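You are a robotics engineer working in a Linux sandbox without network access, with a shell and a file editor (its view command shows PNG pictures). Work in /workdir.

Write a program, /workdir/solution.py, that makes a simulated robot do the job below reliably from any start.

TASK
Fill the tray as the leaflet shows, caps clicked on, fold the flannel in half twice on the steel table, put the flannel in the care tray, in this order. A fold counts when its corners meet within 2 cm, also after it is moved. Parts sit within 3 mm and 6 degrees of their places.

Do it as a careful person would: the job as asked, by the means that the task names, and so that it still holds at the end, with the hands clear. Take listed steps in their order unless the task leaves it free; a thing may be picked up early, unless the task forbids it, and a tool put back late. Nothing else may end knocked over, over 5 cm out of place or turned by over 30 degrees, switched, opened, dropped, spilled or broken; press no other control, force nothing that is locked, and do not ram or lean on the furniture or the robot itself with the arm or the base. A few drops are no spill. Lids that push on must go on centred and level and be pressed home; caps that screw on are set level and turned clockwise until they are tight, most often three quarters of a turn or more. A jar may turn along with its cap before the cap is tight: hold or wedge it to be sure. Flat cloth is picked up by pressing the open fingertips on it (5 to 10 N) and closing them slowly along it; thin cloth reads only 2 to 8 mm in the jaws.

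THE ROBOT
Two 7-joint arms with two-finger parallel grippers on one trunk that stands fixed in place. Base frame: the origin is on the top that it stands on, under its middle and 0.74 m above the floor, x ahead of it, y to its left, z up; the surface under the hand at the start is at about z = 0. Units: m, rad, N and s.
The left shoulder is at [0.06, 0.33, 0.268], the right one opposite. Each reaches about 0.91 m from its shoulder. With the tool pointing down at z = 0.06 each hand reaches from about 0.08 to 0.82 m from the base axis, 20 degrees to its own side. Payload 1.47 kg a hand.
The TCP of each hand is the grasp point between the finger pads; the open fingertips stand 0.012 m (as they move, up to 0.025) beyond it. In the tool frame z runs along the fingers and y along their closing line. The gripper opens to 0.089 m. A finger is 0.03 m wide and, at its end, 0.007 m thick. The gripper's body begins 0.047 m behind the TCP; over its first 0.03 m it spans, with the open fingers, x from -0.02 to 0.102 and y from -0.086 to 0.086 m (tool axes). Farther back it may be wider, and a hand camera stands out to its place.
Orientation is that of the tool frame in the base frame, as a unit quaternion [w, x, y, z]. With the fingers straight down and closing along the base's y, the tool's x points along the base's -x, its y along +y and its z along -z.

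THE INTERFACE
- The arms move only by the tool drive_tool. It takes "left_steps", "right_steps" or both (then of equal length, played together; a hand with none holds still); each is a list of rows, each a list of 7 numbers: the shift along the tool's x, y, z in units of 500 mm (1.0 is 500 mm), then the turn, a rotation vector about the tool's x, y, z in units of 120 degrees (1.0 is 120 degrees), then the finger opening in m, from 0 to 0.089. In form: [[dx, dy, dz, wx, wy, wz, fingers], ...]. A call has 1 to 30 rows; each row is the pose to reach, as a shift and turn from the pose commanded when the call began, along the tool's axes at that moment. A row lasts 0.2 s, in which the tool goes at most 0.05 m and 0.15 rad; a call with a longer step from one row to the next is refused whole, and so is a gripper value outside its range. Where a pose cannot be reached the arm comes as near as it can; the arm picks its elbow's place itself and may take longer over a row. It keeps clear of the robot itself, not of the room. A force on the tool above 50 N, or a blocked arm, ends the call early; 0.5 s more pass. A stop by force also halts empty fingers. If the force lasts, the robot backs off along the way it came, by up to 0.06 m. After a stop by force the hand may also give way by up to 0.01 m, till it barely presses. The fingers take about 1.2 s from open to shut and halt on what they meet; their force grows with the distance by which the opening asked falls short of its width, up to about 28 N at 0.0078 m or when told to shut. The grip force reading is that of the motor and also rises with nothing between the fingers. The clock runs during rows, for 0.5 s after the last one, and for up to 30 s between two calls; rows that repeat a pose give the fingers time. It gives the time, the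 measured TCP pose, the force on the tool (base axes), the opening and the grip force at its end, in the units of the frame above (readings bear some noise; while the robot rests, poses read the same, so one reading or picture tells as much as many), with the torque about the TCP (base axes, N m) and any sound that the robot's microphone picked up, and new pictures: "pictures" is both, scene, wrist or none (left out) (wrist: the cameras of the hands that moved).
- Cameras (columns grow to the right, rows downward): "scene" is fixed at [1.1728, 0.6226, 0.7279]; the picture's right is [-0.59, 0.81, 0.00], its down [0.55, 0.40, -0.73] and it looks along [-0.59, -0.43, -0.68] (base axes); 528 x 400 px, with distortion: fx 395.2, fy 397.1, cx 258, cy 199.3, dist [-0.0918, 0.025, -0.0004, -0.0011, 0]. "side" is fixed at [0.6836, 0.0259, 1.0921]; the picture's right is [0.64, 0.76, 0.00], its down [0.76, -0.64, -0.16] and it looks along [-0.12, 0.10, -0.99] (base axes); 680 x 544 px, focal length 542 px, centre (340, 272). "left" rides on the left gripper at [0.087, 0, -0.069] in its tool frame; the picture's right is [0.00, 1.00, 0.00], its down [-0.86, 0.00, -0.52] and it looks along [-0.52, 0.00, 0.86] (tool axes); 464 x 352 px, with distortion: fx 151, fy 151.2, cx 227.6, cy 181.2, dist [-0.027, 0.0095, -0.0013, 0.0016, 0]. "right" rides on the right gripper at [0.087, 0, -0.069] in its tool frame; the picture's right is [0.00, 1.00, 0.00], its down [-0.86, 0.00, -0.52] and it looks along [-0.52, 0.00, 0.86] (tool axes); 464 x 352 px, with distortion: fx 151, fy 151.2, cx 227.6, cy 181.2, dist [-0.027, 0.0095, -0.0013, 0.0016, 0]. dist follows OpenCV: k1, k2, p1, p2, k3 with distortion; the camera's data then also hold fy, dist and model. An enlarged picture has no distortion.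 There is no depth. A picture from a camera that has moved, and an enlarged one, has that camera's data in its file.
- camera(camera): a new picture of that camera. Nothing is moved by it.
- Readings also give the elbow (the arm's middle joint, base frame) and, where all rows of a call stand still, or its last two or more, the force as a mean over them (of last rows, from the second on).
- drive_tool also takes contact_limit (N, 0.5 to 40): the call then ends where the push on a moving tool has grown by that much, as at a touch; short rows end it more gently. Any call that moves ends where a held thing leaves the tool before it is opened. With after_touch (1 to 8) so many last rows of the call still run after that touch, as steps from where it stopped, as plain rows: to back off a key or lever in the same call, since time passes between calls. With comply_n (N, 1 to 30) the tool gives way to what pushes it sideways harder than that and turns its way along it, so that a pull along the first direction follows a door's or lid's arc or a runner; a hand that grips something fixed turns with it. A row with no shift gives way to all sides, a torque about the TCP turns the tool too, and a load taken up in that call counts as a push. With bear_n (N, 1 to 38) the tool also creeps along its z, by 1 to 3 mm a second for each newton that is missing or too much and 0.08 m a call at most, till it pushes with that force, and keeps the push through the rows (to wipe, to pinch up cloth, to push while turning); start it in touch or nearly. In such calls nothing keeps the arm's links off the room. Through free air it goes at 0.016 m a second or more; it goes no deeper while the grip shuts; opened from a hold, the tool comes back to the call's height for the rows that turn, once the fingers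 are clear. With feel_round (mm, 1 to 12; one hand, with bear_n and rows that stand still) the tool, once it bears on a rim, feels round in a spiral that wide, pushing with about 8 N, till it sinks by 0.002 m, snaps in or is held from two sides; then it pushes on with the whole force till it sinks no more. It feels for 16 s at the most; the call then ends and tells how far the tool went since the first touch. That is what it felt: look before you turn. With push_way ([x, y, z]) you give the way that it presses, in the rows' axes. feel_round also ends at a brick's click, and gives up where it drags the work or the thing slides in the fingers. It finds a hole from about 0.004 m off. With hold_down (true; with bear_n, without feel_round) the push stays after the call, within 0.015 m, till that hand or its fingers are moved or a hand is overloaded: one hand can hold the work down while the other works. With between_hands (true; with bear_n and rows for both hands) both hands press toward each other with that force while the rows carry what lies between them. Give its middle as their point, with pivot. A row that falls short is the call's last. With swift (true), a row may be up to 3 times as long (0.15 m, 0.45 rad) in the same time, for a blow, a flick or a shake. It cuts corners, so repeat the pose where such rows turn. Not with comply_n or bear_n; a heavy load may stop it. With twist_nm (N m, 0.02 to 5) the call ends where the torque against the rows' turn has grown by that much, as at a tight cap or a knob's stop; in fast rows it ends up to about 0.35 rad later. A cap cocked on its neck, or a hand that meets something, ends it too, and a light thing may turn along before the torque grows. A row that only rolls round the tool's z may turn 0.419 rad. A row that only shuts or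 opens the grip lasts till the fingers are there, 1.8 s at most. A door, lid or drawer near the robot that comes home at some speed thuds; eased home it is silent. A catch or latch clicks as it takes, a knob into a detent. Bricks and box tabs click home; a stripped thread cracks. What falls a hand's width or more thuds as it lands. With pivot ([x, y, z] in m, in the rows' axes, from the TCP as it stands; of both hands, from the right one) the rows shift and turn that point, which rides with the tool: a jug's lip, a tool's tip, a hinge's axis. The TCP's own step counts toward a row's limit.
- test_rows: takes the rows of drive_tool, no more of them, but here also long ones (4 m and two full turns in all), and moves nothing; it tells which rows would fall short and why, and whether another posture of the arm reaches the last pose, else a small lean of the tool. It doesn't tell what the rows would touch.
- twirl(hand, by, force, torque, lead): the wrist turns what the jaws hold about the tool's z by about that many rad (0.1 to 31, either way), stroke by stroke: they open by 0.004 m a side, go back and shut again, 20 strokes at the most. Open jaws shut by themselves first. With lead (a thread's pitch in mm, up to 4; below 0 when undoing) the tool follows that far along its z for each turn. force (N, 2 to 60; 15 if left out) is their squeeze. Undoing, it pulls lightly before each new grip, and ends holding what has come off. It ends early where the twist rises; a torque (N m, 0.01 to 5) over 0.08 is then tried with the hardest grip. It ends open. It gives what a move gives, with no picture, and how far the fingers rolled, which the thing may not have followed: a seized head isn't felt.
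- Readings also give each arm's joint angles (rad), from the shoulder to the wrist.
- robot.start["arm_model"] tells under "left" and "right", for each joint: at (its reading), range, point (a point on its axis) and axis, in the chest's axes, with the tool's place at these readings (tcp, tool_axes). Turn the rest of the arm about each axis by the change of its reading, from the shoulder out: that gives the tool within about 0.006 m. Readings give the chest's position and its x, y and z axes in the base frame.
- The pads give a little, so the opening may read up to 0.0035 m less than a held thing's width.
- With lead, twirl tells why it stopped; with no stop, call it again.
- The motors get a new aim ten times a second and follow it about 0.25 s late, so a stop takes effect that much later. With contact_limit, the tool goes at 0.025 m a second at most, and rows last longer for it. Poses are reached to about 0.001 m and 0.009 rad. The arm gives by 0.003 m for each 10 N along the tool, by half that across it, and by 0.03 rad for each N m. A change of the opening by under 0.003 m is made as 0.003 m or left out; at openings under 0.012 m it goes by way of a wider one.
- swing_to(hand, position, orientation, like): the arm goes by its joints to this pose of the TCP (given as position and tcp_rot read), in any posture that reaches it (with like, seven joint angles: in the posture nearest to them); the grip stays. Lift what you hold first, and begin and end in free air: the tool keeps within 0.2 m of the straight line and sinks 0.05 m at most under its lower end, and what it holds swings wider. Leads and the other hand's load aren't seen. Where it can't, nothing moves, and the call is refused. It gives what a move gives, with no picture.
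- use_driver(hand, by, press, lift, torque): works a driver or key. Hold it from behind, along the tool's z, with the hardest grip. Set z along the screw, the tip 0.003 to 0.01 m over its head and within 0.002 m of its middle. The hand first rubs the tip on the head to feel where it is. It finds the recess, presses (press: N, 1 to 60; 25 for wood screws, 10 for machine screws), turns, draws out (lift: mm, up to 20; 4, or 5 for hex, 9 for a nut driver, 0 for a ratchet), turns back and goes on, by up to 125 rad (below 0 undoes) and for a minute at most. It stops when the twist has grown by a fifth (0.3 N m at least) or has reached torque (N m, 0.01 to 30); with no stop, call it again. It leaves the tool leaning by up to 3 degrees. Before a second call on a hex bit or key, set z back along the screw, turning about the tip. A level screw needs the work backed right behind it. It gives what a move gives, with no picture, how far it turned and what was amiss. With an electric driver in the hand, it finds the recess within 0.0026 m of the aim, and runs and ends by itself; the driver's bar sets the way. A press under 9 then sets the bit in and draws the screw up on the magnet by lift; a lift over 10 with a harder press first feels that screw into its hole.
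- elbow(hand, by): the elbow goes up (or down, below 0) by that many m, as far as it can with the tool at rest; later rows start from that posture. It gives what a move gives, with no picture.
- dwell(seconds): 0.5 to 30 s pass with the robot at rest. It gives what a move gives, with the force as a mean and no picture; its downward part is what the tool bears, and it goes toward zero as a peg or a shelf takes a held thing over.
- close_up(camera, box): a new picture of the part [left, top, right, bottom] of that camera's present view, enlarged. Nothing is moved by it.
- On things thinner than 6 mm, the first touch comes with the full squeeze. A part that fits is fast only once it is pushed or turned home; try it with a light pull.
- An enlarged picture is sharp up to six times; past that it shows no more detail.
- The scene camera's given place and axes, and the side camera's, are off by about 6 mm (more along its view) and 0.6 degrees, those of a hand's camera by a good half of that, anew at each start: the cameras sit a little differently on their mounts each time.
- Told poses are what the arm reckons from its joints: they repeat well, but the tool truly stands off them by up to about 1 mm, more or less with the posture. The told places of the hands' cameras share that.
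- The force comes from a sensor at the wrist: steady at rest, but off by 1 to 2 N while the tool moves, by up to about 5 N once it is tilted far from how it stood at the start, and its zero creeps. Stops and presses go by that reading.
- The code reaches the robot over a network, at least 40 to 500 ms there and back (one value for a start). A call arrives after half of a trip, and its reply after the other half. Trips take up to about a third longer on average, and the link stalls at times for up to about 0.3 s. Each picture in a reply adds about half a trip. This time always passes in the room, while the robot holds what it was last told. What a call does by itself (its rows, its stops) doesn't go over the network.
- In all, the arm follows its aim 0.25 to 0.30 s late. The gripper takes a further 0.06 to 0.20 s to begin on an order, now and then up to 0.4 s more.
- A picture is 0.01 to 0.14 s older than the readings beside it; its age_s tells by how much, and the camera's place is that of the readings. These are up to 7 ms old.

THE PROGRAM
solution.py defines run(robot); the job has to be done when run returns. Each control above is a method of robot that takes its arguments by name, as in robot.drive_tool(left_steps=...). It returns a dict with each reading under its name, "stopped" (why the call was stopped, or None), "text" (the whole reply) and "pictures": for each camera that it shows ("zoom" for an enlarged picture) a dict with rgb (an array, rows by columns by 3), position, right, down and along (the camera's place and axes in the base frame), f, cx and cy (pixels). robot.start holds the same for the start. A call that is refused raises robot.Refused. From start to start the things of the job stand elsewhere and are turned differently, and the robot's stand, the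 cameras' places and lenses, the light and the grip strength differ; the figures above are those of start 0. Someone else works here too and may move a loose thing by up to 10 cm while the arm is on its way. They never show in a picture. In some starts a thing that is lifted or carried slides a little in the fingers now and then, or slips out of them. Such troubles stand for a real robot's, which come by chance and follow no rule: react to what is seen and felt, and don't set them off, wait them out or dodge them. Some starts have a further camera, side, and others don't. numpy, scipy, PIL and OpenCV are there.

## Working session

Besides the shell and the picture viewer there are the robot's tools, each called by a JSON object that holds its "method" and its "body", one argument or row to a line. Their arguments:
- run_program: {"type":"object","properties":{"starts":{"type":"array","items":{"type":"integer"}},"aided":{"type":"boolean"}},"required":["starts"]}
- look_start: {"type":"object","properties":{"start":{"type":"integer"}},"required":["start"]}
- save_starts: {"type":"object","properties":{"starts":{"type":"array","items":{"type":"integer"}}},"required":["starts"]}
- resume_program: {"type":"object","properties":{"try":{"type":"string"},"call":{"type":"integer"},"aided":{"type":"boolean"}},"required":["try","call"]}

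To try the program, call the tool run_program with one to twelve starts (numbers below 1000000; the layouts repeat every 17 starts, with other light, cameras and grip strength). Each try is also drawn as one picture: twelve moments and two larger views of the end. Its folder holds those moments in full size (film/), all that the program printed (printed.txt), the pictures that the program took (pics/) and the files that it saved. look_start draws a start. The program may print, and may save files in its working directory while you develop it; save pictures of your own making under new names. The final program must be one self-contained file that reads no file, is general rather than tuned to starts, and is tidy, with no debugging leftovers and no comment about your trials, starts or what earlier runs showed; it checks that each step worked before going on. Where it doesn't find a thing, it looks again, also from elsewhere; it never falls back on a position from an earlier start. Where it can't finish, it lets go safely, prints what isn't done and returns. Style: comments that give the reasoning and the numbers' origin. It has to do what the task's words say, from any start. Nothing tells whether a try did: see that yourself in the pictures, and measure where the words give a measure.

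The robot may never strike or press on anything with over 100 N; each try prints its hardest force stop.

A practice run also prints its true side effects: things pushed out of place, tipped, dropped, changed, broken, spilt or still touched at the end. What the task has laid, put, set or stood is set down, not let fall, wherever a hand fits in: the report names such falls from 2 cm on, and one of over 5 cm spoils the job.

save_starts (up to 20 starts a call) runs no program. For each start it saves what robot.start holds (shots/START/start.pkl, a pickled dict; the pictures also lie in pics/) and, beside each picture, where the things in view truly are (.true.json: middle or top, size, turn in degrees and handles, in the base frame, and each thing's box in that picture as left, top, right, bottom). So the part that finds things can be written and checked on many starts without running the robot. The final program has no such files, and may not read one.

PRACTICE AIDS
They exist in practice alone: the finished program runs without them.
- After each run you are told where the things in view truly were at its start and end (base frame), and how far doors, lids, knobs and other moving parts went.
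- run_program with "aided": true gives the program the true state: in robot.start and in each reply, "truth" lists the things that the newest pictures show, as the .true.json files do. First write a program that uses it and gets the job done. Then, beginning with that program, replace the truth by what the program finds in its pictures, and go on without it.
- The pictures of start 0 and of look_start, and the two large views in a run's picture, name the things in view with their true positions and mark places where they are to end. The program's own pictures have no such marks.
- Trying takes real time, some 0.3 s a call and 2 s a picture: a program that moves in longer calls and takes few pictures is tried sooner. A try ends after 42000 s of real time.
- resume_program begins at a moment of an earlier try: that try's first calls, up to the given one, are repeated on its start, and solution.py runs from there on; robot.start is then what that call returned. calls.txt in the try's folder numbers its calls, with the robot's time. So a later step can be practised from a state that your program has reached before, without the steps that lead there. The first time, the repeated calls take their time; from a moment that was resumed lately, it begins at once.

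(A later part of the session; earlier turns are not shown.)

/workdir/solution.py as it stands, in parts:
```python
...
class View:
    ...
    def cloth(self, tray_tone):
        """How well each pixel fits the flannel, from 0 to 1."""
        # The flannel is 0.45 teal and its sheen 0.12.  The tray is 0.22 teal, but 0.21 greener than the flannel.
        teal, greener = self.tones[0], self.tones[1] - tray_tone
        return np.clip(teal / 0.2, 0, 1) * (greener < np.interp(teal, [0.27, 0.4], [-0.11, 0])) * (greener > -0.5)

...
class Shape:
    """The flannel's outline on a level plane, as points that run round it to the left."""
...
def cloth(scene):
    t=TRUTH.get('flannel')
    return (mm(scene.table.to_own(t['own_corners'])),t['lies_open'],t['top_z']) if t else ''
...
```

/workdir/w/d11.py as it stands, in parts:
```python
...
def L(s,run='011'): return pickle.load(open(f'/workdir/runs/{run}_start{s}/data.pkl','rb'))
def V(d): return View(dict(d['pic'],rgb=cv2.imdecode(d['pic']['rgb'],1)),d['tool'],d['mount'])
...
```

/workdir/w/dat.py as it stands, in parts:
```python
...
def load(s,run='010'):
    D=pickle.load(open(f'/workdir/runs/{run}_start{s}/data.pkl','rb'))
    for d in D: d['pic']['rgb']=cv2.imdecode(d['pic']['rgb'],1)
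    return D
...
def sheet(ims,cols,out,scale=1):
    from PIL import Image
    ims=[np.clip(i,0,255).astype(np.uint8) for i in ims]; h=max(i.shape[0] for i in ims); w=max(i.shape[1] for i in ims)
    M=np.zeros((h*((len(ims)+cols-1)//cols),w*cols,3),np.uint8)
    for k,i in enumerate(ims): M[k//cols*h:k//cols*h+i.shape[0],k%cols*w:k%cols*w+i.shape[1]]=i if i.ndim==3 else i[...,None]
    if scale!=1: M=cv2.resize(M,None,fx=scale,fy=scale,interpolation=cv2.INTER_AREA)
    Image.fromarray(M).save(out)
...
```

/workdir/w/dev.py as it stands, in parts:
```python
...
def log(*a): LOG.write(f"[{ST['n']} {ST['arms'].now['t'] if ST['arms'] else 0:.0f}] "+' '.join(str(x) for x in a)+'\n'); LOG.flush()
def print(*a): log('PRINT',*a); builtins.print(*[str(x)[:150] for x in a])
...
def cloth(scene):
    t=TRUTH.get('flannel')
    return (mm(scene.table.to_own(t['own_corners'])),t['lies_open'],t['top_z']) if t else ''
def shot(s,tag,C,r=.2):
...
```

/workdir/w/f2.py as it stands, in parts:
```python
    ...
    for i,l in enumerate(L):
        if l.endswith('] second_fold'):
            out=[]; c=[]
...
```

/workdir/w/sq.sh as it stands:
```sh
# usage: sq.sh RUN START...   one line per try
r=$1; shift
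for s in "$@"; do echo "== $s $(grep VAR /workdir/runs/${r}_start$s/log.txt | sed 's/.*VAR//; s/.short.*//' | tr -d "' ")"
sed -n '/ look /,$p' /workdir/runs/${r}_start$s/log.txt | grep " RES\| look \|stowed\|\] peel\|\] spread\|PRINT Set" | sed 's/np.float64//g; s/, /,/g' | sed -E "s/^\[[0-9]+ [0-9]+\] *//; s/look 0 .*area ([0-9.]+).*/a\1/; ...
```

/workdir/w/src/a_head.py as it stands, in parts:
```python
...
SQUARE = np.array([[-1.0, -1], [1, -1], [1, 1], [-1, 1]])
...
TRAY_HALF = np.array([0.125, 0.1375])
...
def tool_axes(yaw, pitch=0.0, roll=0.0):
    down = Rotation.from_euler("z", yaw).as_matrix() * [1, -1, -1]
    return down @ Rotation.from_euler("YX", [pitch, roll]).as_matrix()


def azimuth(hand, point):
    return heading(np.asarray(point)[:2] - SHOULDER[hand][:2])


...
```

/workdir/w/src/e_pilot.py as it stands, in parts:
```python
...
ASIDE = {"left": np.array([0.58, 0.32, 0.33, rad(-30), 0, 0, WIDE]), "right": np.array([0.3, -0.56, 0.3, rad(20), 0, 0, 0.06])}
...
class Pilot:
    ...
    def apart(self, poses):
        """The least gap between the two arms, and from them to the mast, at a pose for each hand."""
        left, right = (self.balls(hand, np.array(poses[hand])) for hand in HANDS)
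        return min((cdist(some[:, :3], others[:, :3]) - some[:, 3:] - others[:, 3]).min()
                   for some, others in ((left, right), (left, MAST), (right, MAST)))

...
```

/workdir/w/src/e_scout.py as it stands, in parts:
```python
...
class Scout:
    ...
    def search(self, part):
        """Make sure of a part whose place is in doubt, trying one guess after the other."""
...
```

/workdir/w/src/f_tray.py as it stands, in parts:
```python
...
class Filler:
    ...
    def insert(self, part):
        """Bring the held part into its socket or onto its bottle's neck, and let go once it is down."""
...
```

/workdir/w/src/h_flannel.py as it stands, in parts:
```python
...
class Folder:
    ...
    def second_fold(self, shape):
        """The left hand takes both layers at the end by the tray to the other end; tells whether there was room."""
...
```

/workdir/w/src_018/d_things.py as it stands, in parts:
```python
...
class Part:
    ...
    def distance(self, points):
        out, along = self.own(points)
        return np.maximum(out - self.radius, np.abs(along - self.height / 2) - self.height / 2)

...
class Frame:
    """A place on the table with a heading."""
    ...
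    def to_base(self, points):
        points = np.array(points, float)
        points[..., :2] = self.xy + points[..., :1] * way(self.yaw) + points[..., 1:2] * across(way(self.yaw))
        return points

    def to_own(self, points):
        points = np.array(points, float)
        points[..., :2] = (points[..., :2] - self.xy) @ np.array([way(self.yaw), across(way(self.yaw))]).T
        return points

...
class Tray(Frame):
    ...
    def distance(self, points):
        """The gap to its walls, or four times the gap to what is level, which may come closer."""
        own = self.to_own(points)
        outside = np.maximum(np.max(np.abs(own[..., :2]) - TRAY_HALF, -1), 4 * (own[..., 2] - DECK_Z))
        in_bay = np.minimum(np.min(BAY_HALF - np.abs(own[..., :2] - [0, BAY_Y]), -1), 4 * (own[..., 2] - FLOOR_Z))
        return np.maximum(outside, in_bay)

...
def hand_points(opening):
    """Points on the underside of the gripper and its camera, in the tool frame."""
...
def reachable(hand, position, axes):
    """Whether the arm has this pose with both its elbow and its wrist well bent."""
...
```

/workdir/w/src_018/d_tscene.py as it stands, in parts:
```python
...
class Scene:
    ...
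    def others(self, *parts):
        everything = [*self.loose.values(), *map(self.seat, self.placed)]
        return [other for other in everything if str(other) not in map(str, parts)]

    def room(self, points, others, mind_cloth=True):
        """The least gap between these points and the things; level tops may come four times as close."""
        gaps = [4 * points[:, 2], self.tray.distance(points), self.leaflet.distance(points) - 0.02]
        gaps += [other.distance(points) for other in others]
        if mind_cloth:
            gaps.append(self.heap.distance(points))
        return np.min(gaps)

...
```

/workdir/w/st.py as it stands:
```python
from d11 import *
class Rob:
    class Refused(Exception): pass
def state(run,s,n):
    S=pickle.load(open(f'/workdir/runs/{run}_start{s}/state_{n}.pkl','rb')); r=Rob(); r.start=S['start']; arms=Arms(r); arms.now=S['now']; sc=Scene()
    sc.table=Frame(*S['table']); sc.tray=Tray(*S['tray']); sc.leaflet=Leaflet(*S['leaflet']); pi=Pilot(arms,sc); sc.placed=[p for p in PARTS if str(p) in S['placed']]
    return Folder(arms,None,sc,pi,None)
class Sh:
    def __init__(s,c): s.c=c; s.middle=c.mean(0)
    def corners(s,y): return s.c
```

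```bash
cd /workdir; f=runs/016_start342/solution.py; grep -n "^DRAPE\|^ARC\|^LOOSE" $f; awk '/^class Pinch/,/^class Folder/' $f | grep -v '^\s*$' | tail -22; awk '/    def take\(/,/    def rise/' $f;  awk '/    def plan_stow\(/,/^import pickle/' $f | head -42; for s in $(ls -d runs/018_start* | sed 's/.*start//'); do N=60 bash w/sq.sh 018 $s | tr '|' '\n' | grep "^F2\|^stow \[" | tr '\n' '|'; echo; done
```

```text
1527:LOOSE = 0.016  # the opening at which the fingers begin to let go
1531:ARC = ((0.15, 0.055), (0.42, 0.115), (0.58, 0.115), (0.88, 0.072))
1533:DRAPE = ((0.12, 0.26), (0.125, 0.16), (0.115, 0.118), (0.045, 0.074))
    open, and the hand leans to keep that one lower by drop.  With no inward, both move alike.
    """
    spot: np.ndarray
    yaw: float
    opening: float
    inward: np.ndarray = field(default_factory=lambda: np.zeros(2))
    drop: float = 0.0
    least: float = 0.0  # the opening at which the spot lies midway between the fingertips
    def pose(self, z, opening=None):
        """The pose with the spot at this height."""
        opening = self.opening if opening is None else opening
        side = np.round(across(way(self.yaw)) @ self.inward)
        # Leaning by more than 22 degrees, the gripper's body would come down on the table.
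        roll = side * np.arcsin(np.clip(self.drop / (opening + 0.007), -0.375, 0.375))
        spot = tool_axes(self.yaw, 0, roll) @ [0, side * (self.least - opening) / 2, tip_length(opening)]
        return np.r_[at_height(self.spot, z) - spot, self.yaw, 0, roll, opening]
    def low(self):
        """The pose with the fingertips about to touch."""
        return self.pose(self.drop + 0.006)
    def holding(self, z):
        return np.r_[self.pose(z, self.least)[:6], 0]
class Folder:
    def take(self, pinches, paths, force, least):
        """Press the open fingertips on the cloth, shut them slowly and go to the first pose of the paths."""
        arms = self.arms
        arms.move({hand: [pinch.pose(0.055)] for hand, pinch in pinches.items()})
        arms.move({hand: [pinch.low()] for hand, pinch in pinches.items()}, step=0.005, contact_limit=5)
        arms.move({hand: [np.full(7, KEEP)] * 5 for hand in pinches}, bear_n=force)
        heights = {hand: arms.position(hand)[2] - pinch.pose(0)[2] for hand, pinch in pinches.items()}
        self.taken = pinches
        # Shut faster than 4 mm a row, the fingertips slide over the cloth.
        arms.move({hand: [pinch.pose(heights[hand], opening) for opening in np.r_[np.arange(pinch.opening, 0, -0.004)[1:], 0, 0]]
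                   for hand, pinch in pinches.items()}, bear_n=force)
        arms.move({hand: path[:1] for hand, path in paths.items()}, 0.025)
        if min(map(arms.width, pinches)) < least:
            raise Trouble("the fingers did not get it")

    def lay(self, pinches, z):
        """Open one finger only, so that the end in the fingers falls out flat after it."""
        self.taken = {}
        self.arms.fingers(list(pinches), LOOSE)
        self.arms.move({hand: [pinch.pose(z, opening) for opening in np.r_[np.linspace(LOOSE, pinch.opening, 8)[1:], pinch.opening]]
                        for hand, pinch in pinches.items()})
        self.rise(pinches)

    def rise(self, hands):
    def plan_stow(self, corner, outward):
        """The pinch at the open end of the folded flannel, the path into the bay and the landing there."""
        tray, aside = self.scene.tray, across(outward)
        spot = corner - 0.052 * outward - P["along"] * aside
        # The outer fingertip runs on the table, below the four layers, and scoops their ends up together.
        pinch = Pinch(spot, nearest_turn(heading(aside), azimuth("left", spot)), 0.056, -outward, 0.011)
        z, options = FLOOR_Z + P["lay3"][0], []
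        for quarter in range(4):
            drawn = way(tray.yaw + quarter * np.pi / 2)
            end = tray.to_base([0, BAY_Y]) + 0.022 * drawn + (0.075 - P["along"]) * across(drawn)
            landing = Pinch(end, nearest_turn(heading(across(drawn)), azimuth("left", end)), 0.064, -drawn, P["lay3"][1], LOOSE)
            path = [level(spot - back * outward, height, pinch.yaw) for back, height in ((0.025, 0.075), (0.07, 0.175), (0.1, 0.26))]
            path += [level(end - back * drawn, height, landing.yaw) for back, height in DRAPE] + [landing.holding(z)]
            gap = self.gap({"left": [pinch.low(), *path, landing.pose(z)]})
            # The bay is 3 cm longer along the row of sockets.
            options.append((min(gap, 0.012) - 0.003 * (quarter % 2) - 0.0003 * abs(landing.yaw - pinch.yaw), path, landing))
        gap, path, landing = best(options)
        return (pinch, path, landing) if gap > -0.005 else None

    def stow(self, shape):
        """Tells whether there was room for it."""
        scene = self.scene
        self.pilot.travel("left", self.scout.station(scene.tray.xy, 0.24))
        if not self.scout.follow_tray(self.eyes.close(at_height(scene.tray.xy, DECK_Z), 0.18)):
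            self.scout.find_tray()
        corners = shape.corners(scene.table.yaw)
        outward = unit(corners[0] + corners[3] - corners[1] - corners[2])
        plan = self.plan_stow(corners[0], outward)
        if plan:
            self.hover({"left": plan[0]}, {"left": plan[1]})
            plan = self.plan_stow(self.corner(corners[0], outward, across(outward)), outward)
        if not plan:
            return False
        pinch, path, landing = plan
        self.take({"left": pinch}, {"left": path}, 10, 0.008)
        self.arms.move({"left": path[1:]}, 0.025)
        self.lay({"left": landing}, FLOOR_Z + P["lay3"][0])
        self.xy = scene.tray.to_base([0, BAY_Y])
        return True


# ---------------------------------------------------------------- the job

F2 [[12,-8,5],[8,2,11],[-5,6,21]] max 22 u71|stow [[11,-8,3],[6,3,9],[-12,9,19]] max 29 u545|
F2 [[0,0,6],[-4,8,10],[-9,1,21]] max 9 u25|stow [[2,-2,5],[-2,9,9],[-5,3,20]] max 12 u447|F2 [[2,-8,9],[-26,9,7],[-23,8,13]] max 33 u-34|
F2 [[-3,1,5],[4,6,10],[8,1,21]] max 11 u40|stow [[3,-3,4],[12,1,7],[13,-1,17]] max 13 u542|
F2 [[2,12,4],[4,18,9],[-19,25,22]] max 31 u50|
F2 [[9,-1,5],[4,6,11],[-9,1,25]] max 18 u27|stow [[11,2,2],[8,10,10],[-8,7,26]] max 19 u447|
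F2 [[11,-5,5],[13,3,10],[-1,2,21]] max 13 u37|stow [[13,-6,3],[11,3,8],[-4,3,20]] max 19 u547|
F2 [[4,-1,6],[-4,13,8],[-14,10,22]] max 20 u78|stow [[3,-1,5],[-6,16,6],[-9,15,19]] max 20 u539|
F2 [[11,-4,5],[1,8,13],[-10,6,23]] max 23 u-4|stow [[4,-5,4],[-5,10,12],[-18,6,24]] max 24 u454|
F2 [[11,-9,5],[17,-6,10],[11,-14,24]] max 18 u5|stow [[17,-5,0],[25,1,3],[21,-10,20]] max 25 u544|F2 [[1,-7,8],[-11,13,12],[-11,11,22]] max 24 u19|stow [[11,-9,5],[-3,12,12],[0,5,21]] max 25 u541|
F2 [[11,-2,5],[6,6,11],[-5,-2,22]] max 16 u75|stow [[8,-3,4],[3,4,12],[-11,0,25]] max 20 u541|F2 [[8,-13,4],[8,-4,10],[1,4,15]] max 18 u52|stow [[22,-3,0],[23,6,5],[11,14,15]] max 23 u559|
F2 [[2,-2,6],[-6,8,10],[-14,4,22]] max 17 u28|stow [[-1,-1,6],[-5,10,10],[-15,10,21]] max 18 u450|F2 [[-7,3,5],[-6,-1,13],[-14,3,17]] max 14 u8|stow [[0,1,6],[-6,1,13],[-12,6,17]] max 13 u443|
```

```bash
cd /workdir; cat > w/tr.py <<'E'
import re,glob,sys,numpy as np
for run in sys.argv[1:]:
  for f in sorted(glob.glob(f'/workdir/runs/{run}*/log.txt')):
    prev=None; var=''
    for l in open(f).read().splitlines():
        if ' MOVE ' in l or ' STOW ' in l: var=l.split('] ',1)[1][-28:]
        if ' take ' in l: tk=re.search(r"\((0\.\d+), (\[.*?\]), (.*?)\)",l).groups()
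        if ' lay ' in l: w=re.search(r"\((0\.\d+)",l); w=w and w.group(1)
        if ' RES ' in l and 'STACK' in l:
            s=np.array(eval(re.search(r'STACK (\[\[.*\]\])',l).group(1))); b=np.array(eval(l.split('base')[1]))
            if ('stow' in l or 'RES []' in l) and prev is not None and ('0.014' in var or not var) and np.abs(prev).max()<30:
                print(run,f.split('start')[1][:3],'before',prev[:,0],'d_out',(s-prev)[:,0],'d_side',(s-prev)[:,1],'w',tk[0],w,'tcp-c2',np.array(eval(tk[1]))[:2]-pb[:2],'z',s[:,2])
            prev,pb=s,b
E
python3 w/tr.py 016 018 019
```

```text
016 359 before [ 10   6 -10] d_out [ 0 -2 -3] d_side [-2 -1  5] w 0.0122 0.0122 tcp-c2 [72 43] z [ 2 14 21]
016 386 before [ 8 11 -8] d_out [ 0 -5 -3] d_side [5 9 9] w 0.014 0.0144 tcp-c2 [67 66] z [ 3  8 21]
016 386 before [ 10   2 -21] d_out [ -5 -12  -4] d_side [7 8 2] w 0.0127 0.0116 tcp-c2 [72 58] z [ 2  7 21]
016 403 before [ 15   5 -15] d_out [3 3 7] d_side [7 7 4] w 0.012 0.012 tcp-c2 [69 36] z [ 0 10 20]
016 437 before [ 12  -4 -23] d_out [ 1 -3 -1] d_side [1 4 1] w 0.0136 0.0136 tcp-c2 [67 66] z [ 2 10 21]
016 437 before [ 16  -9 -25] d_out [-6 -1  3] d_side [6 0 0] w 0.0129 0.012 tcp-c2 [60 76] z [ 4 11 20]
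016 454 before [10 12 -6] d_out [ 2 -6 -5] d_side [1 4 2] w 0.0133 0.0133 tcp-c2 [73 64] z [ 3 12 21]
016 471 before [  3  -2 -23] d_out [2 3 5] d_side [2 3 5] w 0.0132 0.0132 tcp-c2 [78 41] z [ 5 10 23]
018 556 before [12  8 -5] d_out [-1 -2 -7] d_side [0 1 3] w 0.0144 0.0144 tcp-c2 [66 64] z [ 3  9 19]
018 559 before [ 0 -4 -9] d_out [2 2 4] d_side [-2  1  2] w 0.0137 0.0132 tcp-c2 [73 63] z [ 5  9 20]
018 563 before [-3  4  8] d_out [6 8 5] d_side [-4 -5 -2] w 0.0163 0.012 tcp-c2 [63 67] z [ 4  7 17]
018 576 before [ 9  4 -9] d_out [2 4 1] d_side [3 4 6] w 0.0096 0.0096 tcp-c2 [68 63] z [ 2 10 26]
018 580 before [11 13 -1] d_out [ 2 -2 -3] d_side [-1  0  1] w 0.0145 0.0119 tcp-c2 [66 65] z [ 3  8 20]
018 590 before [  4  -4 -14] d_out [-1 -2  5] d_side [0 3 5] w 0.0133 0.0129 tcp-c2 [75 54] z [ 5  6 19]
018 593 before [ 11   1 -10] d_out [-7 -6 -8] d_side [-1  2  0] w 0.0128 0.0128 tcp-c2 [68 58] z [ 4 12 24]
018 597 before [11 17 11] d_out [ 6  8 10] d_side [4 7 4] w 0.0109 0.0106 tcp-c2 [69 58] z [ 0  3 20]
018 597 before [  1 -11 -11] d_out [10  8 11] d_side [-2 -1 -6] w 0.0129 0.0125 tcp-c2 [78 54] z [ 5 12 21]
018 607 before [11  6 -5] d_out [-3 -3 -6] d_side [-1 -2  2] w 0.0131 0.0129 tcp-c2 [61 66] z [ 4 12 25]
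018 607 before [8 8 1] d_out [14 15 10] d_side [10 10 10] w 0.0124 0.0124 tcp-c2 [78 48] z [ 0  5 15]
018 610 before [  2  -6 -14] d_out [-3  1 -1] d_side [1 2 6] w 0.0141 0.0137 tcp-c2 [78 61] z [ 6 10 21]
018 610 before [ -7  -6 -14] d_out [7 0 2] d_side [-2  2  3] w 0.0115 0.0115 tcp-c2 [85 57] z [ 6 13 17]
019 681 before [-1  4 -9] d_out [ -4  -6 -10] d_side [5 5 9] w 0.0112 0.0112 tcp-c2 [72 63] z [ 8 16 28]
019 682 before [-4  8  2] d_out [7 5 2] d_side [4 2 4] w 0.0151 0.0143 tcp-c2 [64 66] z [ 5 11 20]
019 683 before [-7  1 -3] d_out [13 15 12] d_side [-3 -6  2] w 0.0124 0.0112 tcp-c2 [74 63] z [ 5  5 21]
019 685 before [ -4   1 -11] d_out [11 11  7] d_side [-2 -1  1] w 0.0134 0.0131 tcp-c2 [81 59] z [ 5 11 27]
019 688 before [-9  3  6] d_out [8 7 8] d_side [-2  0 -2] w 0.0191 0.0125 tcp-c2 [74 61] z [ 5  7 12]
019 690 before [ -6  -6 -20] d_out [2 3 2] d_side [ 2 -2  2] w 0.0116 0.0112 tcp-c2 [79 53] z [ 4 13 20]
019 693 before [-3  3 -8] d_out [-2 -3 -5] d_side [2 2 4] w 0.0121 0.0121 tcp-c2 [75 65] z [ 6 11 19]
019 696 before [-1  4 -8] d_out [10  9  8] d_side [ -6 -11 -12] w 0.0159 0.0125 tcp-c2 [73 64] z [ 7 14 27]
```

```bash
cd /workdir; grep -h -A4 "MOVE [ELH]1" runs/015_start*/log.txt | grep "MOVE\|tipz\|took\|width" | cut -c1-100 | sed 's/^\[[0-9 ]*\] *//' | paste - - - - | head -20; python3 - <<E
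import sys,glob,cv2,numpy as np; sys.path.insert(0,'/workdir/w'); from dat import sheet
ims=[]
for f in sorted(glob.glob('/workdir/runs/015_*/v_*t_E1_taken.png'))[:6]:
    for g in (f,sorted(glob.glob(f.rsplit('/',1)[0]+'/v_*t_E1_hang.png'))[0]):
        im=cv2.imread(g)[...,::-1].copy(); cv2.putText(im,g.split('start')[1][:3],(5,22),0,.8,(255,255,0),2); ims.append(im)
sheet(ims,4,'/tmp/a.png',.85)
E
```

```text
MOVE L1 [155, 154, 159, 151]	MOVE E1 [155, 154, 159, 151]	tipz [11] [[0.0, 0.13, -0.01]]	took [(0.0104, 11, 8.3)]
width 0.0099	MOVE L1 [152, 150, 156, 146]	tipz [11] [[0.28, 0.15, -0.02]]	took [(0.0124, 10, 9.4)]
width 0.012	MOVE H1 [159, 149, 156, 153]	MOVE E1 [160, 149, 156, 153]	tipz [11] [[0.17, -0.17, 0.05]]
took [(0.012, 9, 9.1)]	width 0.0104	MOVE E1 [147, 153, 154, 151]	tipz [11] [[0.2, -0.14, 0.08]]
took [(0.014, 8, 8.0)]	width 0.0125	MOVE H1 [154, 154, 154, 150]	MOVE L1 [154, 154, 154, 151]
tipz [11] [[0.19, 0.21, 0.0]]	took [(0.0124, 9, 8.6)]	width 0.0115	MOVE E1 [150, 156, 162, 153]
MOVE L1 [156, 154, 152, 150]	tipz [11] [[0.17, 0.09, -0.09]]	took [(0.0137, 9, 9.0)]	width 0.0116
MOVE E1 [150, 155, 161, 152]	tipz [11] [[0.22, -0.21, 0.0]]	took [(0.0168, 9, 8.1)]	width 0.0152
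MOVE E1 [152, 155, 148, 149]	tipz [11] [[0.21, -0.01, 0.06]]	took [(0.0137, 11, 10.2)]	width 0.0129
MOVE H1 [151, 153, 159, 151]	MOVE S1 [151, 154, 159, 149]	tipz [11] [[0.01, 0.06, -0.01]]	MOVE L1 [153, 152, 152, 156]
tipz [12] [[0.11, 0.05, -0.04]]	took [(0.0123, 11, 9.8)]	width 0.0116	MOVE E1 [151, 152, 157, 171]
tipz [11] [[0.19, -0.16, 0.03]]	took [(0.0112, 9, 8.2)]	width 0.0104	MOVE L1 [152, 156, 152, 149]
tipz [11] [[0.23, 0.14, -0.03]]	took [(0.0124, 9, 8.8)]	width 0.0112	MOVE L1 [148, 156, 161, 159]
tipz [11] [[0.28, 0.15, -0.06]]	took [(0.0128, 10, 8.9)]	width 0.012	MOVE L1 [157, 151, 163, 146]
tipz [11] [[0.22, 0.09, -0.04]]	took [(0.0121, 10, 9.4)]	width 0.0116	MOVE L1 [156, 156, 165, 141]
tipz [10] [[0.19, 0.12, -0.04]]	took [(0.0112, 9, 8.1)]	width 0.0109	MOVE L1 [149, 158, 170, 140]
tipz [11] [[0.17, 0.13, -0.04]]	took [(0.0124, 11, 10.1)]	width 0.0116	
```

View /tmp/a.png

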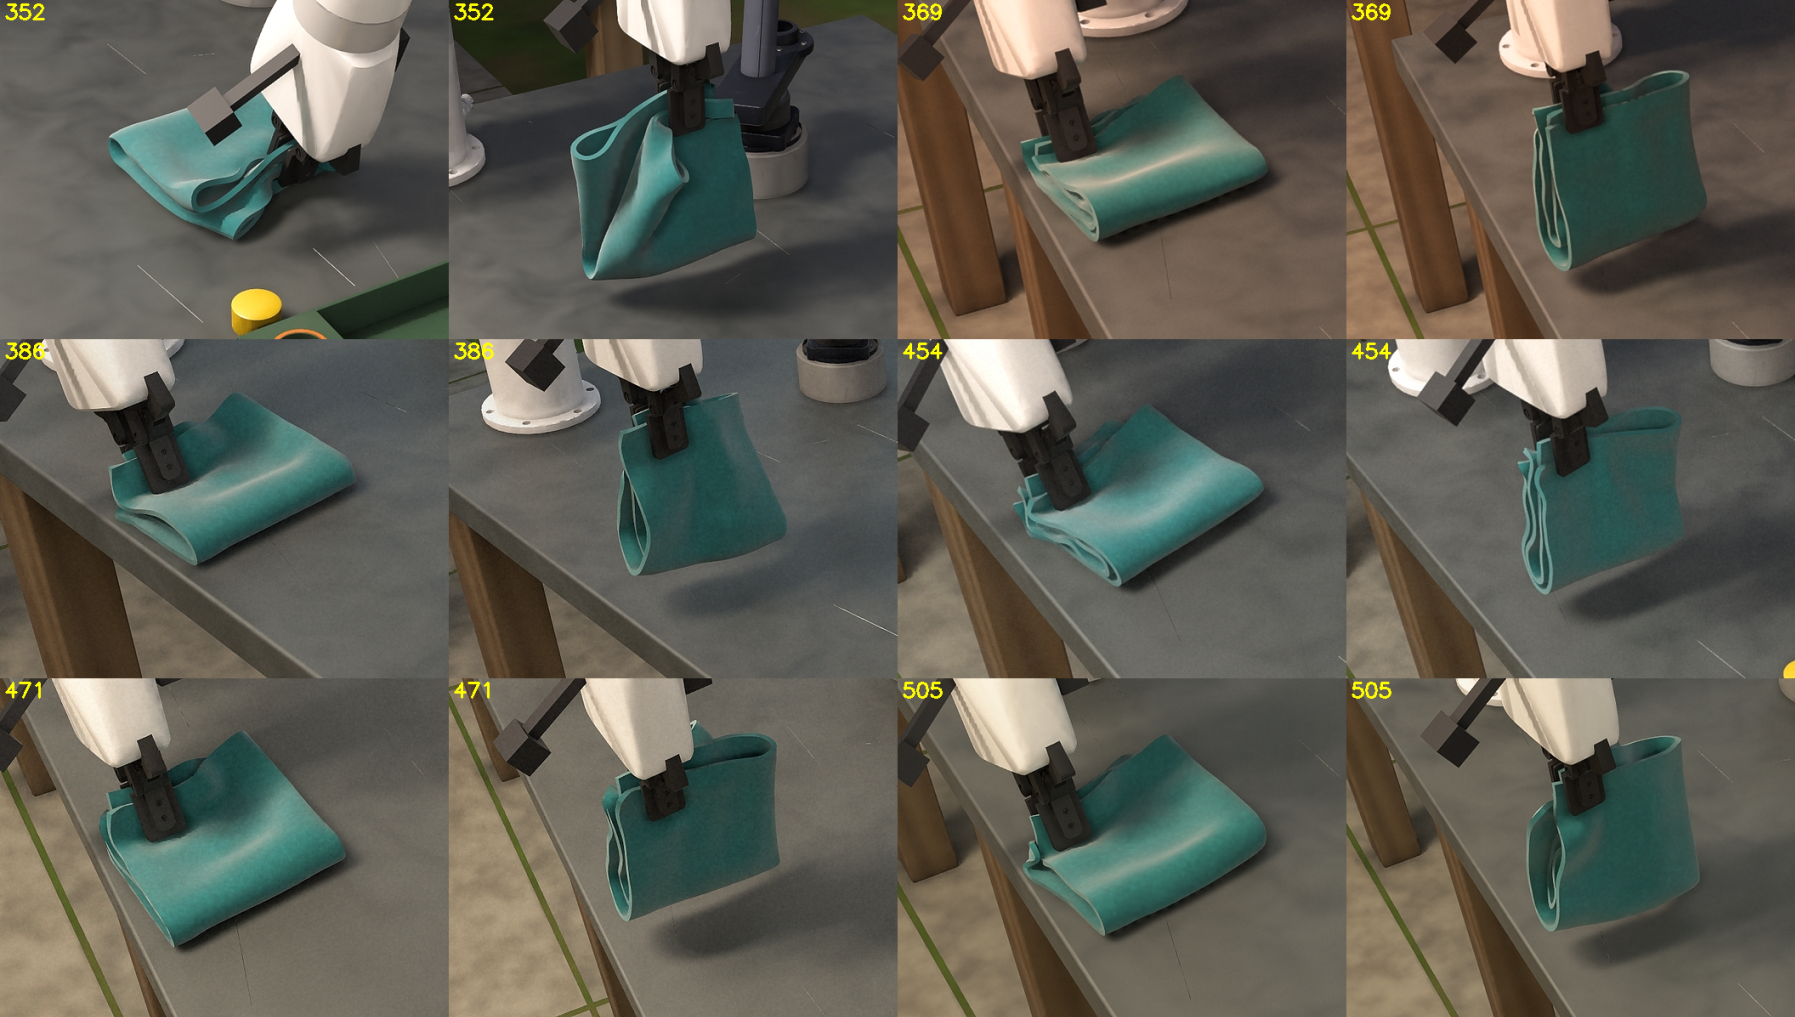

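```bash
cd /workdir/w; cat dat.py d11.py; python3 - <<E
from d11 import *
import pickle
from dat import sheet
ims=[]
for s in (681,690,693,682,685,688):
    D=pickle.load(open(f'/workdir/runs/019_start{s}/data.pkl','rb'))
    ds=[d for d in D if d['tag'].startswith('second_fold')]
    for d in (ds[0],ds[-1]):
        im=cv2.imdecode(d['pic']['rgb'],1).copy(); cv2.putText(im,str(s),(5,22),0,.8,(255,255,0),2); ims.append(im)
sheet(ims,4,'/tmp/a.png',.95)
E
```

```text
import pickle,cv2,numpy as np,sys,glob
sys.path.insert(0,'/workdir/w')
def lib(*extra):
    src=''.join(open(f).read() for f in sorted(glob.glob('/workdir/w/src/*.py')) if not extra or f.split('/')[-1][0] in extra[0]); g={'__name__':'__main__'}; exec(compile(src,'lib','exec'),g); return g
def load(s,run='010'):
    D=pickle.load(open(f'/workdir/runs/{run}_start{s}/data.pkl','rb'))
    for d in D: d['pic']['rgb']=cv2.imdecode(d['pic']['rgb'],1)
    return D
def mount(s,run='010'):
    l=[l for l in open(f'/workdir/runs/{run}_start{s}/log.txt') if l.startswith('mount')][0]; return np.array(l.split('[')[1].split(']')[0].split(),float)
def sheet(ims,cols,out,scale=1):
    from PIL import Image
    ims=[np.clip(i,0,255).astype(np.uint8) for i in ims]; h=max(i.shape[0] for i in ims); w=max(i.shape[1] for i in ims)
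    M=np.zeros((h*((len(ims)+cols-1)//cols),w*cols,3),np.uint8)
    for k,i in enumerate(ims): M[k//cols*h:k//cols*h+i.shape[0],k%cols*w:k%cols*w+i.shape[1]]=i if i.ndim==3 else i[...,None]
    if scale!=1: M=cv2.resize(M,None,fx=scale,fy=scale,interpolation=cv2.INTER_AREA)
    Image.fromarray(M).save(out)
STARTS=[102,103,104,105,106,107,109,111,113,114,115,117]
COL={'antiseptic spray bottle':'orange','mouth drops bottle':'blue','wound gel jar':'white','wound powder shaker':'yellow','swab tube':'red'}
NAME={(c,'bottle'):n for n,c in COL.items()}; NAME.update({(c,'cap'):c+' cap' for c in COL.values()}); KEY={n:k for k,n in NAME.items()}
np.set_printoptions(precision=2,suppress=True,linewidth=200)
from dat import *
g=lib(); globals().update({k:v for k,v in g.items() if k!='__name__'})
def L(s,run='011'): return pickle.load(open(f'/workdir/runs/{run}_start{s}/data.pkl','rb'))
def V(d): return View(dict(d['pic'],rgb=cv2.imdecode(d['pic']['rgb'],1)),d['tool'],d['mount'])
def ttray(d): t=d['truth']['care tray']; return Tray(np.array(t['centre'][:2]),rad(t['yaw']))
def draw(im,v,pts,c=(255,0,255)):
    for u in v.project(pts): cv2.circle(im,tuple(np.clip(u,-99,999).astype(int)),0,c,-1)
    return im
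```

View /tmp/a.png

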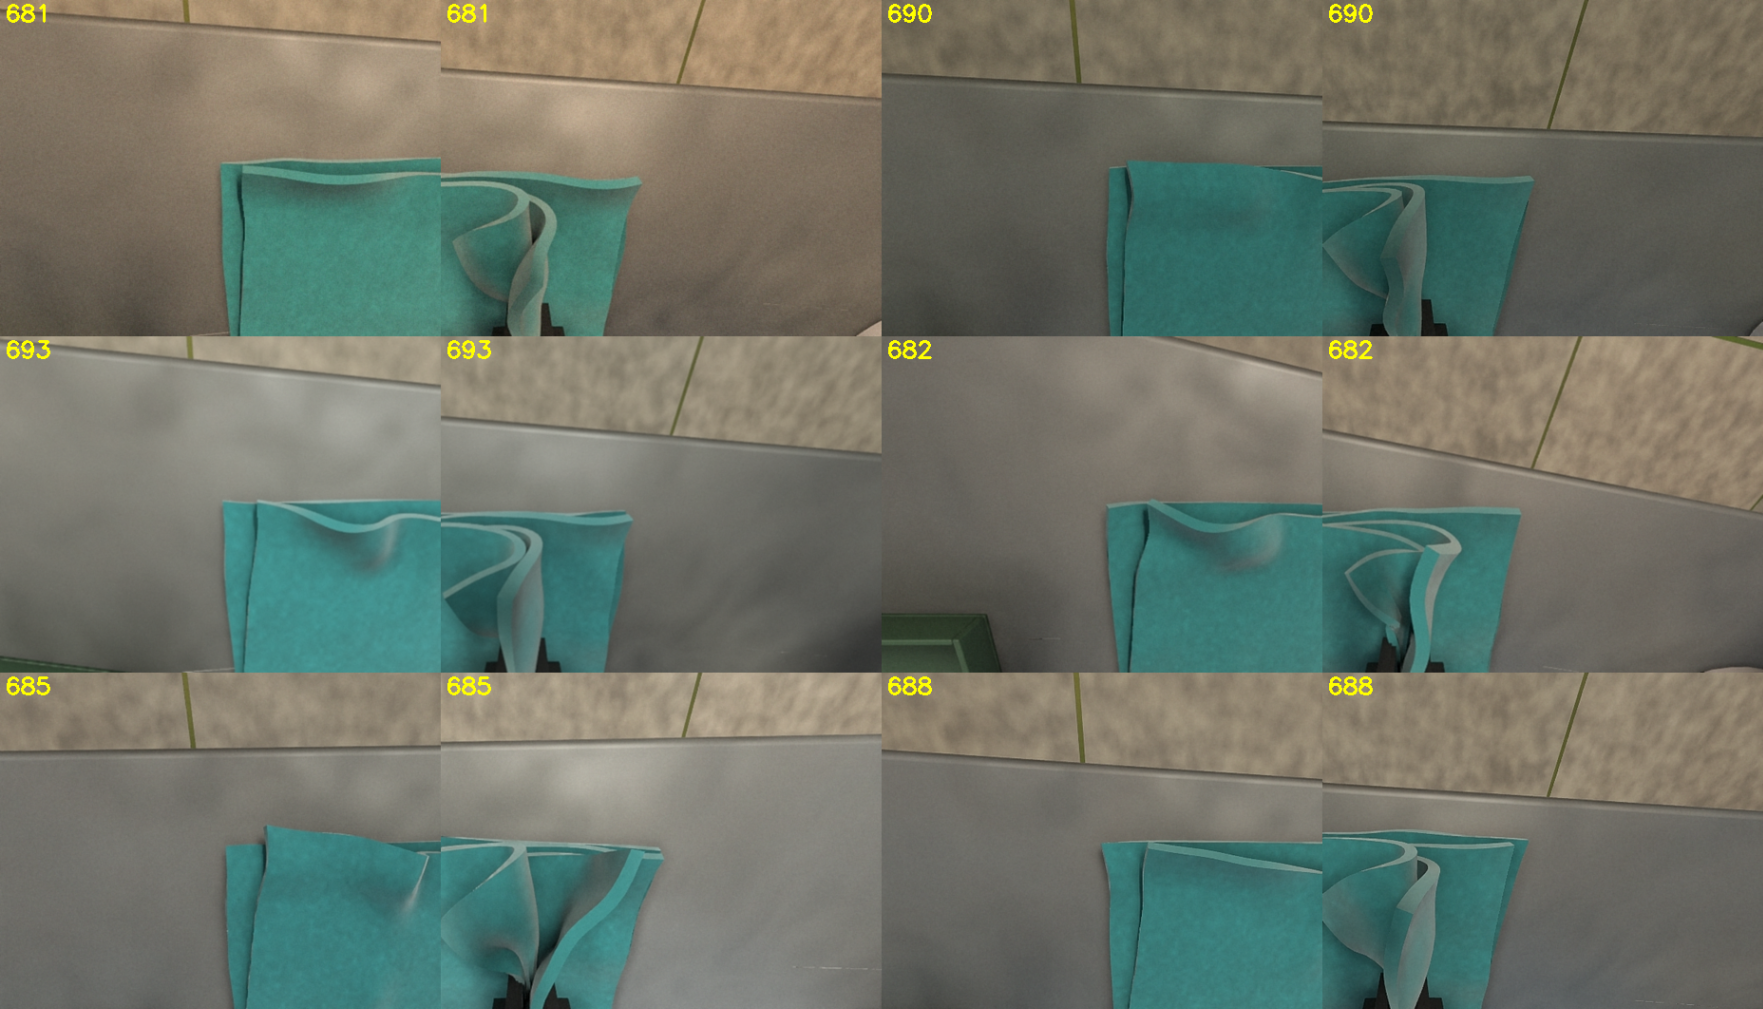

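```bash
cd /workdir/w; python3 - <<E
from d11 import *
import pickle,glob
for run in ('018','019'):
  for f in sorted(glob.glob(f'/workdir/runs/{run}_start*/data.pkl')):
    D=pickle.load(open(f,'rb')); st=sorted(glob.glob(f.replace('data.pkl','state_*')))
    if not st: continue
    T=Frame(*pickle.load(open(st[0],'rb'))['table'])
    i=0
    while i<len(D):
        if D[i]['tag'].startswith('second_fold'):
            j=i
            while j+1<len(D) and D[j+1]['tag'].startswith('second_fold'): j+=1
            if j>i and j+1<len(D):
                k0,k1,k2=(T.to_own(D[x]['truth']['flannel']['own_corners'])*1e3 for x in (i,j,j+1)); p0,p1=(T.to_own(D[x]['tool'][0])*1e3 for x in (i,j))
                far=np.argsort(-k0[:,0]); a=far[:2][np.argsort(k0[far[:2],0])]; c0,c3=a; b=far[2:][np.argsort(k0[far[2:],2])]; c2,c1=b
                r=lambda x:np.round(x).astype(int)
                print(run,f.split('start')[1][:3],'pick: tcp-c3',r(k0[c3]-p0)[:2],'set',r(k0[c3]-k0[c0])[0],'held c0',r(k1[c0]-p1*[1,1,0]),'c3',r(k1[c3]-p1*[1,1,0]),'after tcp-c0',r(p1-k2[c0])[0],'tcp-c3',r(p1-k2[c3])[0],'tcp-c2',r(p1-k1[c2])[0],r(p1-k2[c2])[0],'drag',r(k0[c2]-k1[c2])[0])
            i=j
        i+=1
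E
```

```text
018 556 pick: tcp-c3 [ 26 -70] set 10 held c0 [ 10 -63  66] c3 [ 38 -53  34] after tcp-c0 55 tcp-c3 42 tcp-c2 42 47 drag 21
018 559 pick: tcp-c3 [ 21 -70] set 15 held c0 [-28 -66  56] c3 [ 29 -43  48] after tcp-c0 46 tcp-c3 41 tcp-c2 49 50 drag 14
018 559 pick: tcp-c3 [ 22 -68] set 15 held c0 [-13 -74  49] c3 [ 28 -46  53] after tcp-c0 51 tcp-c3 55 tcp-c2 62 77 drag 58
018 563 pick: tcp-c3 [ 25 -71] set 19 held c0 [-29 -58  62] c3 [ 29 -48  35] after tcp-c0 49 tcp-c3 53 tcp-c2 51 45 drag -13
018 573 pick: tcp-c3 [ 26 -71] set 8 held c0 [ 22 -49  73] c3 [ 43 -35  30] after tcp-c0 66 tcp-c3 44 tcp-c2 54 63 drag 34
018 576 pick: tcp-c3 [ 20 -62] set 7 held c0 [ 12 -64  68] c3 [ 33 -49  39] after tcp-c0 50 tcp-c3 38 tcp-c2 45 47 drag 13
018 580 pick: tcp-c3 [ 23 -68] set 11 held c0 [  9 -57  76] c3 [ 38 -44  34] after tcp-c0 59 tcp-c3 45 tcp-c2 46 46 drag -21
018 590 pick: tcp-c3 [ 23 -63] set 23 held c0 [-29 -71  54] c3 [ 22 -60  42] after tcp-c0 50 tcp-c3 40 tcp-c2 53 53 drag 13
018 593 pick: tcp-c3 [ 21 -61] set 13 held c0 [-16 -68  67] c3 [ 37 -40  40] after tcp-c0 64 tcp-c3 53 tcp-c2 54 63 drag 37
018 597 pick: tcp-c3 [ 20 -67] set 21 held c0 [-41 -54  64] c3 [ 17 -56  35] after tcp-c0 79 tcp-c3 73 tcp-c2 50 62 drag 2
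018 597 pick: tcp-c3 [ 24 -70] set 21 held c0 [-16 -74  63] c3 [ 42 -47  40] after tcp-c0 45 tcp-c3 44 tcp-c2 55 55 drag 13
018 607 pick: tcp-c3 [ 25 -60] set 8 held c0 [ 10 -59  72] c3 [ 39 -40  31] after tcp-c0 48 tcp-c3 38 tcp-c2 41 43 drag 19
018 607 pick: tcp-c3 [ 22 -69] set 10 held c0 [ 19 -57  50] c3 [ 36 -45  27] after tcp-c0 74 tcp-c3 67 tcp-c2 54 66 drag 42
018 610 pick: tcp-c3 [ 23 -69] set 17 held c0 [-17 -71  62] c3 [ 23 -61  46] after tcp-c0 49 tcp-c3 41 tcp-c2 54 55 drag 12
018 610 pick: tcp-c3 [ 18 -72] set 14 held c0 [-12 -63  70] c3 [ 32 -43  36] after tcp-c0 64 tcp-c3 56 tcp-c2 66 70 drag 33
019 681 pick: tcp-c3 [ 26 -70] set 11 held c0 [  1 -56  75] c3 [ 33 -52  38] after tcp-c0 52 tcp-c3 39 tcp-c2 47 47 drag 18
019 682 pick: tcp-c3 [ 31 -66] set 18 held c0 [  2 -70  64] c3 [ 29 -50  42] after tcp-c0 50 tcp-c3 44 tcp-c2 42 42 drag 4
019 683 pick: tcp-c3 [ 25 -71] set 15 held c0 [-18 -67  63] c3 [ 27 -58  43] after tcp-c0 49 tcp-c3 46 tcp-c2 48 49 drag 12
019 685 pick: tcp-c3 [ 22 -68] set 19 held c0 [-28 -77  57] c3 [ 38 -48  42] after tcp-c0 62 tcp-c3 51 tcp-c2 61 61 drag 30
019 688 pick: tcp-c3 [ 28 -67] set 21 held c0 [  2 -63  70] c3 [ 39 -50  30] after tcp-c0 55 tcp-c3 59 tcp-c2 52 52 drag 18
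019 690 pick: tcp-c3 [ 22 -70] set 9 held c0 [  5 -60  71] c3 [ 36 -46  32] after tcp-c0 54 tcp-c3 39 tcp-c2 58 60 drag 31
019 693 pick: tcp-c3 [ 27 -71] set 16 held c0 [  7 -60  72] c3 [ 29 -52  58] after tcp-c0 50 tcp-c3 40 tcp-c2 46 47 drag 17
019 696 pick: tcp-c3 [ 22 -69] set 15 held c0 [-26 -69  64] c3 [ 42 -43  27] after tcp-c0 58 tcp-c3 45 tcp-c2 54 54 drag 28
```

```bash
cd /workdir/w; python3 - <<E
from st import *
f=state('019',694,284); T=f.scene.table
c=T.to_base(np.array([[98,10],[387,30],[383,174],[81,160]])/1e3)
print('tray',T.to_own(f.scene.tray.to_base(SQUARE*TRAY_HALF)))
og=f.gap
def gap(paths):
    for p in paths['left']:
        ax=tool_axes(*p[3:6]); pts=p[:3]+hand_points(p[6])@ax.T
        print(T.to_own(p[:3]),np.degrees(p[3]-azimuth('left',p)).round(),reachable('left',p[:3],ax),'room %.4f'%f.scene.room(pts,f.scene.others(),False),'apart %.3f'%f.pilot.apart({**ASIDE,'left':p}),[(str(o),round(o.distance(pts).min(),3)) for o in f.scene.others() if o.distance(pts).min()<.02])
    return -1
f.gap=gap; f.second_fold(Sh(c))
E
python3 - <<E
import pickle,glob,numpy as np,sys
sys.path.insert(0,'/workdir/w')
from d11 import *
for s in (681,682,683,685,687,688,690,693,694,696):
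    S=pickle.load(open(sorted(glob.glob(f'/workdir/runs/019_start{s}/state_*'))[0],'rb')); T=Frame(*S['table']); tr=Tray(*S['tray'])
    print(s,s%17,'tray',T.to_own(tr.xy),np.degrees(tr.yaw-T.yaw).round(),'min u',T.to_own(tr.to_base(SQUARE*TRAY_HALF))[:,0].min().round(3))
E
```

```text
tray [[0.43 0.14]
 [0.68 0.14]
 [0.68 0.41]
 [0.43 0.41]]
[0.36 0.1  0.03] -5.0 True room 0.0102 apart 0.210 [('orange bottle', np.float64(0.01)), ('orange cap', np.float64(0.01))]
[0.3  0.09 0.06] 1.0 True room 0.0714 apart 0.210 []
[0.25 0.09 0.12] 6.0 True room 0.1196 apart 0.210 []
[0.21 0.09 0.12] 9.0 True room 0.1514 apart 0.210 []
[0.15 0.09 0.07] 15.0 True room 0.2000 apart 0.208 []
[0.13 0.08 0.05] 18.0 True room 0.1156 apart 0.186 []
[0.1  0.08 0.05] 20.0 True room 0.1160 apart 0.160 []
681 1 tray [0.58 0.28] 172.0 min u 0.442
682 2 tray [0.49 0.26] 97.0 min u 0.337
683 3 tray [0.6  0.27] 0.0 min u 0.476
685 5 tray [0.57 0.29] 90.0 min u 0.432
687 7 tray [0.6  0.27] -1.0 min u 0.477
688 8 tray [0.61 0.28] -1.0 min u 0.477
690 10 tray [0.6  0.28] 0.0 min u 0.475
693 13 tray [0.5  0.26] 172.0 min u 0.354
694 14 tray [0.55 0.28] -1.0 min u 0.425
696 16 tray [0.6  0.27] 0.0 min u 0.475
```

```bash
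cd /workdir/w; diff <(head -2070 ../runs/019_start694/solution.py) <(cat src/*.py) | head; python3 - <<E
from st import *
f=state('019',694,284); T=f.scene.table
D=L(694,'019'); d=[d for d in D if d['n']==284][0]; v=V(d)
sh=Shape(v,v.cloth(0.17),T.to_base([.24,.1]),.009); c=sh.corners(T.yaw); print(T.to_own(c))
og=f.gap
def gap(paths):
    print('gap',og(paths))
    for p in paths['left'][:1]:
        ax=tool_axes(*p[3:6]); pts=p[:3]+hand_points(p[6])@ax.T
        print(T.to_own(p[:3])*1e3,np.degrees(p[3:6]),'room %.4f'%f.scene.room(pts,f.scene.others(),False),f.scene.tray.distance(pts).min(),[(str(o),round(o.distance(pts).min(),4)) for o in f.scene.others() if o.distance(pts).min()<.02])
    return -1
f.gap=gap; f.second_fold(sh)
E
grep -n "sort_out\|Setback\|placed" ../runs/019_start694/log.txt | cut -c1-200
```

```text
2059,2070d2058
< 
< 
< import pickle,traceback,builtins
< np.set_printoptions(precision=3,suppress=True,linewidth=250)
< LOG=open('log.txt','w'); DATA=[]; TRUTH={}; ST={'n':0,'tag':[],'arms':None,'shots':0}
< def log(*a): LOG.write(f"[{ST['n']} {ST['arms'].now['t'] if ST['arms'] else 0:.0f}] "+' '.join(str(x) for x in a)+'\n'); LOG.flush()
< def print(*a): log('PRINT',*a); builtins.print(*[str(x)[:150] for x in a])
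< NAME={('orange','bottle'):'antiseptic spray bottle',('blue','bottle'):'mouth drops bottle',('white','bottle'):'wound gel jar',('yellow','bottle'):'wound powder shaker',('red','bottle'):'swab tube'}
< def tname(p): return NAME.get((p.colour,p.kind),str(p))
[[0.1  0.01]
 [0.39 0.03]
 [0.38 0.17]
 [0.08 0.16]]
gap 0.011026128763206463
[358.47  98.45  29.3 ] [-41.64   0.    -4.28] room 0.0110 0.023325658272390554 [('orange bottle', np.float64(0.011)), ('orange cap', np.float64(0.011))]
1:[27 57] sort_out {} missing []
4:[41 88] placed orange bottle [0, -1, 0]
6:[55 114] placed blue bottle [-2, -1, 0]
8:[69 140] placed white bottle [-1, -1, 0]
9:[71 144] PRINT Setback with the yellow bottle: it is not as it was seen
10:[87 164] sort_out {'red cap': [152, 233, 35]} missing []
13:[103 198] placed red bottle [0, -1, 0]
17:[124 236] placed yellow bottle [-1, 0, 0]
21:[143 274] placed orange cap [0, 0, 0]
25:[162 309] placed blue cap [0, -1, 0]
29:[181 348] placed white cap [-1, -1, 0]
33:[200 385] placed yellow cap [-2, 0, 0]
39:[232 446] placed red cap [1, -1, 0]
89:[373 868] PRINT Setback with the flannel: stopped in row 15 (left hand): the held thing left the tool; the commanded pose is now the measured one
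```

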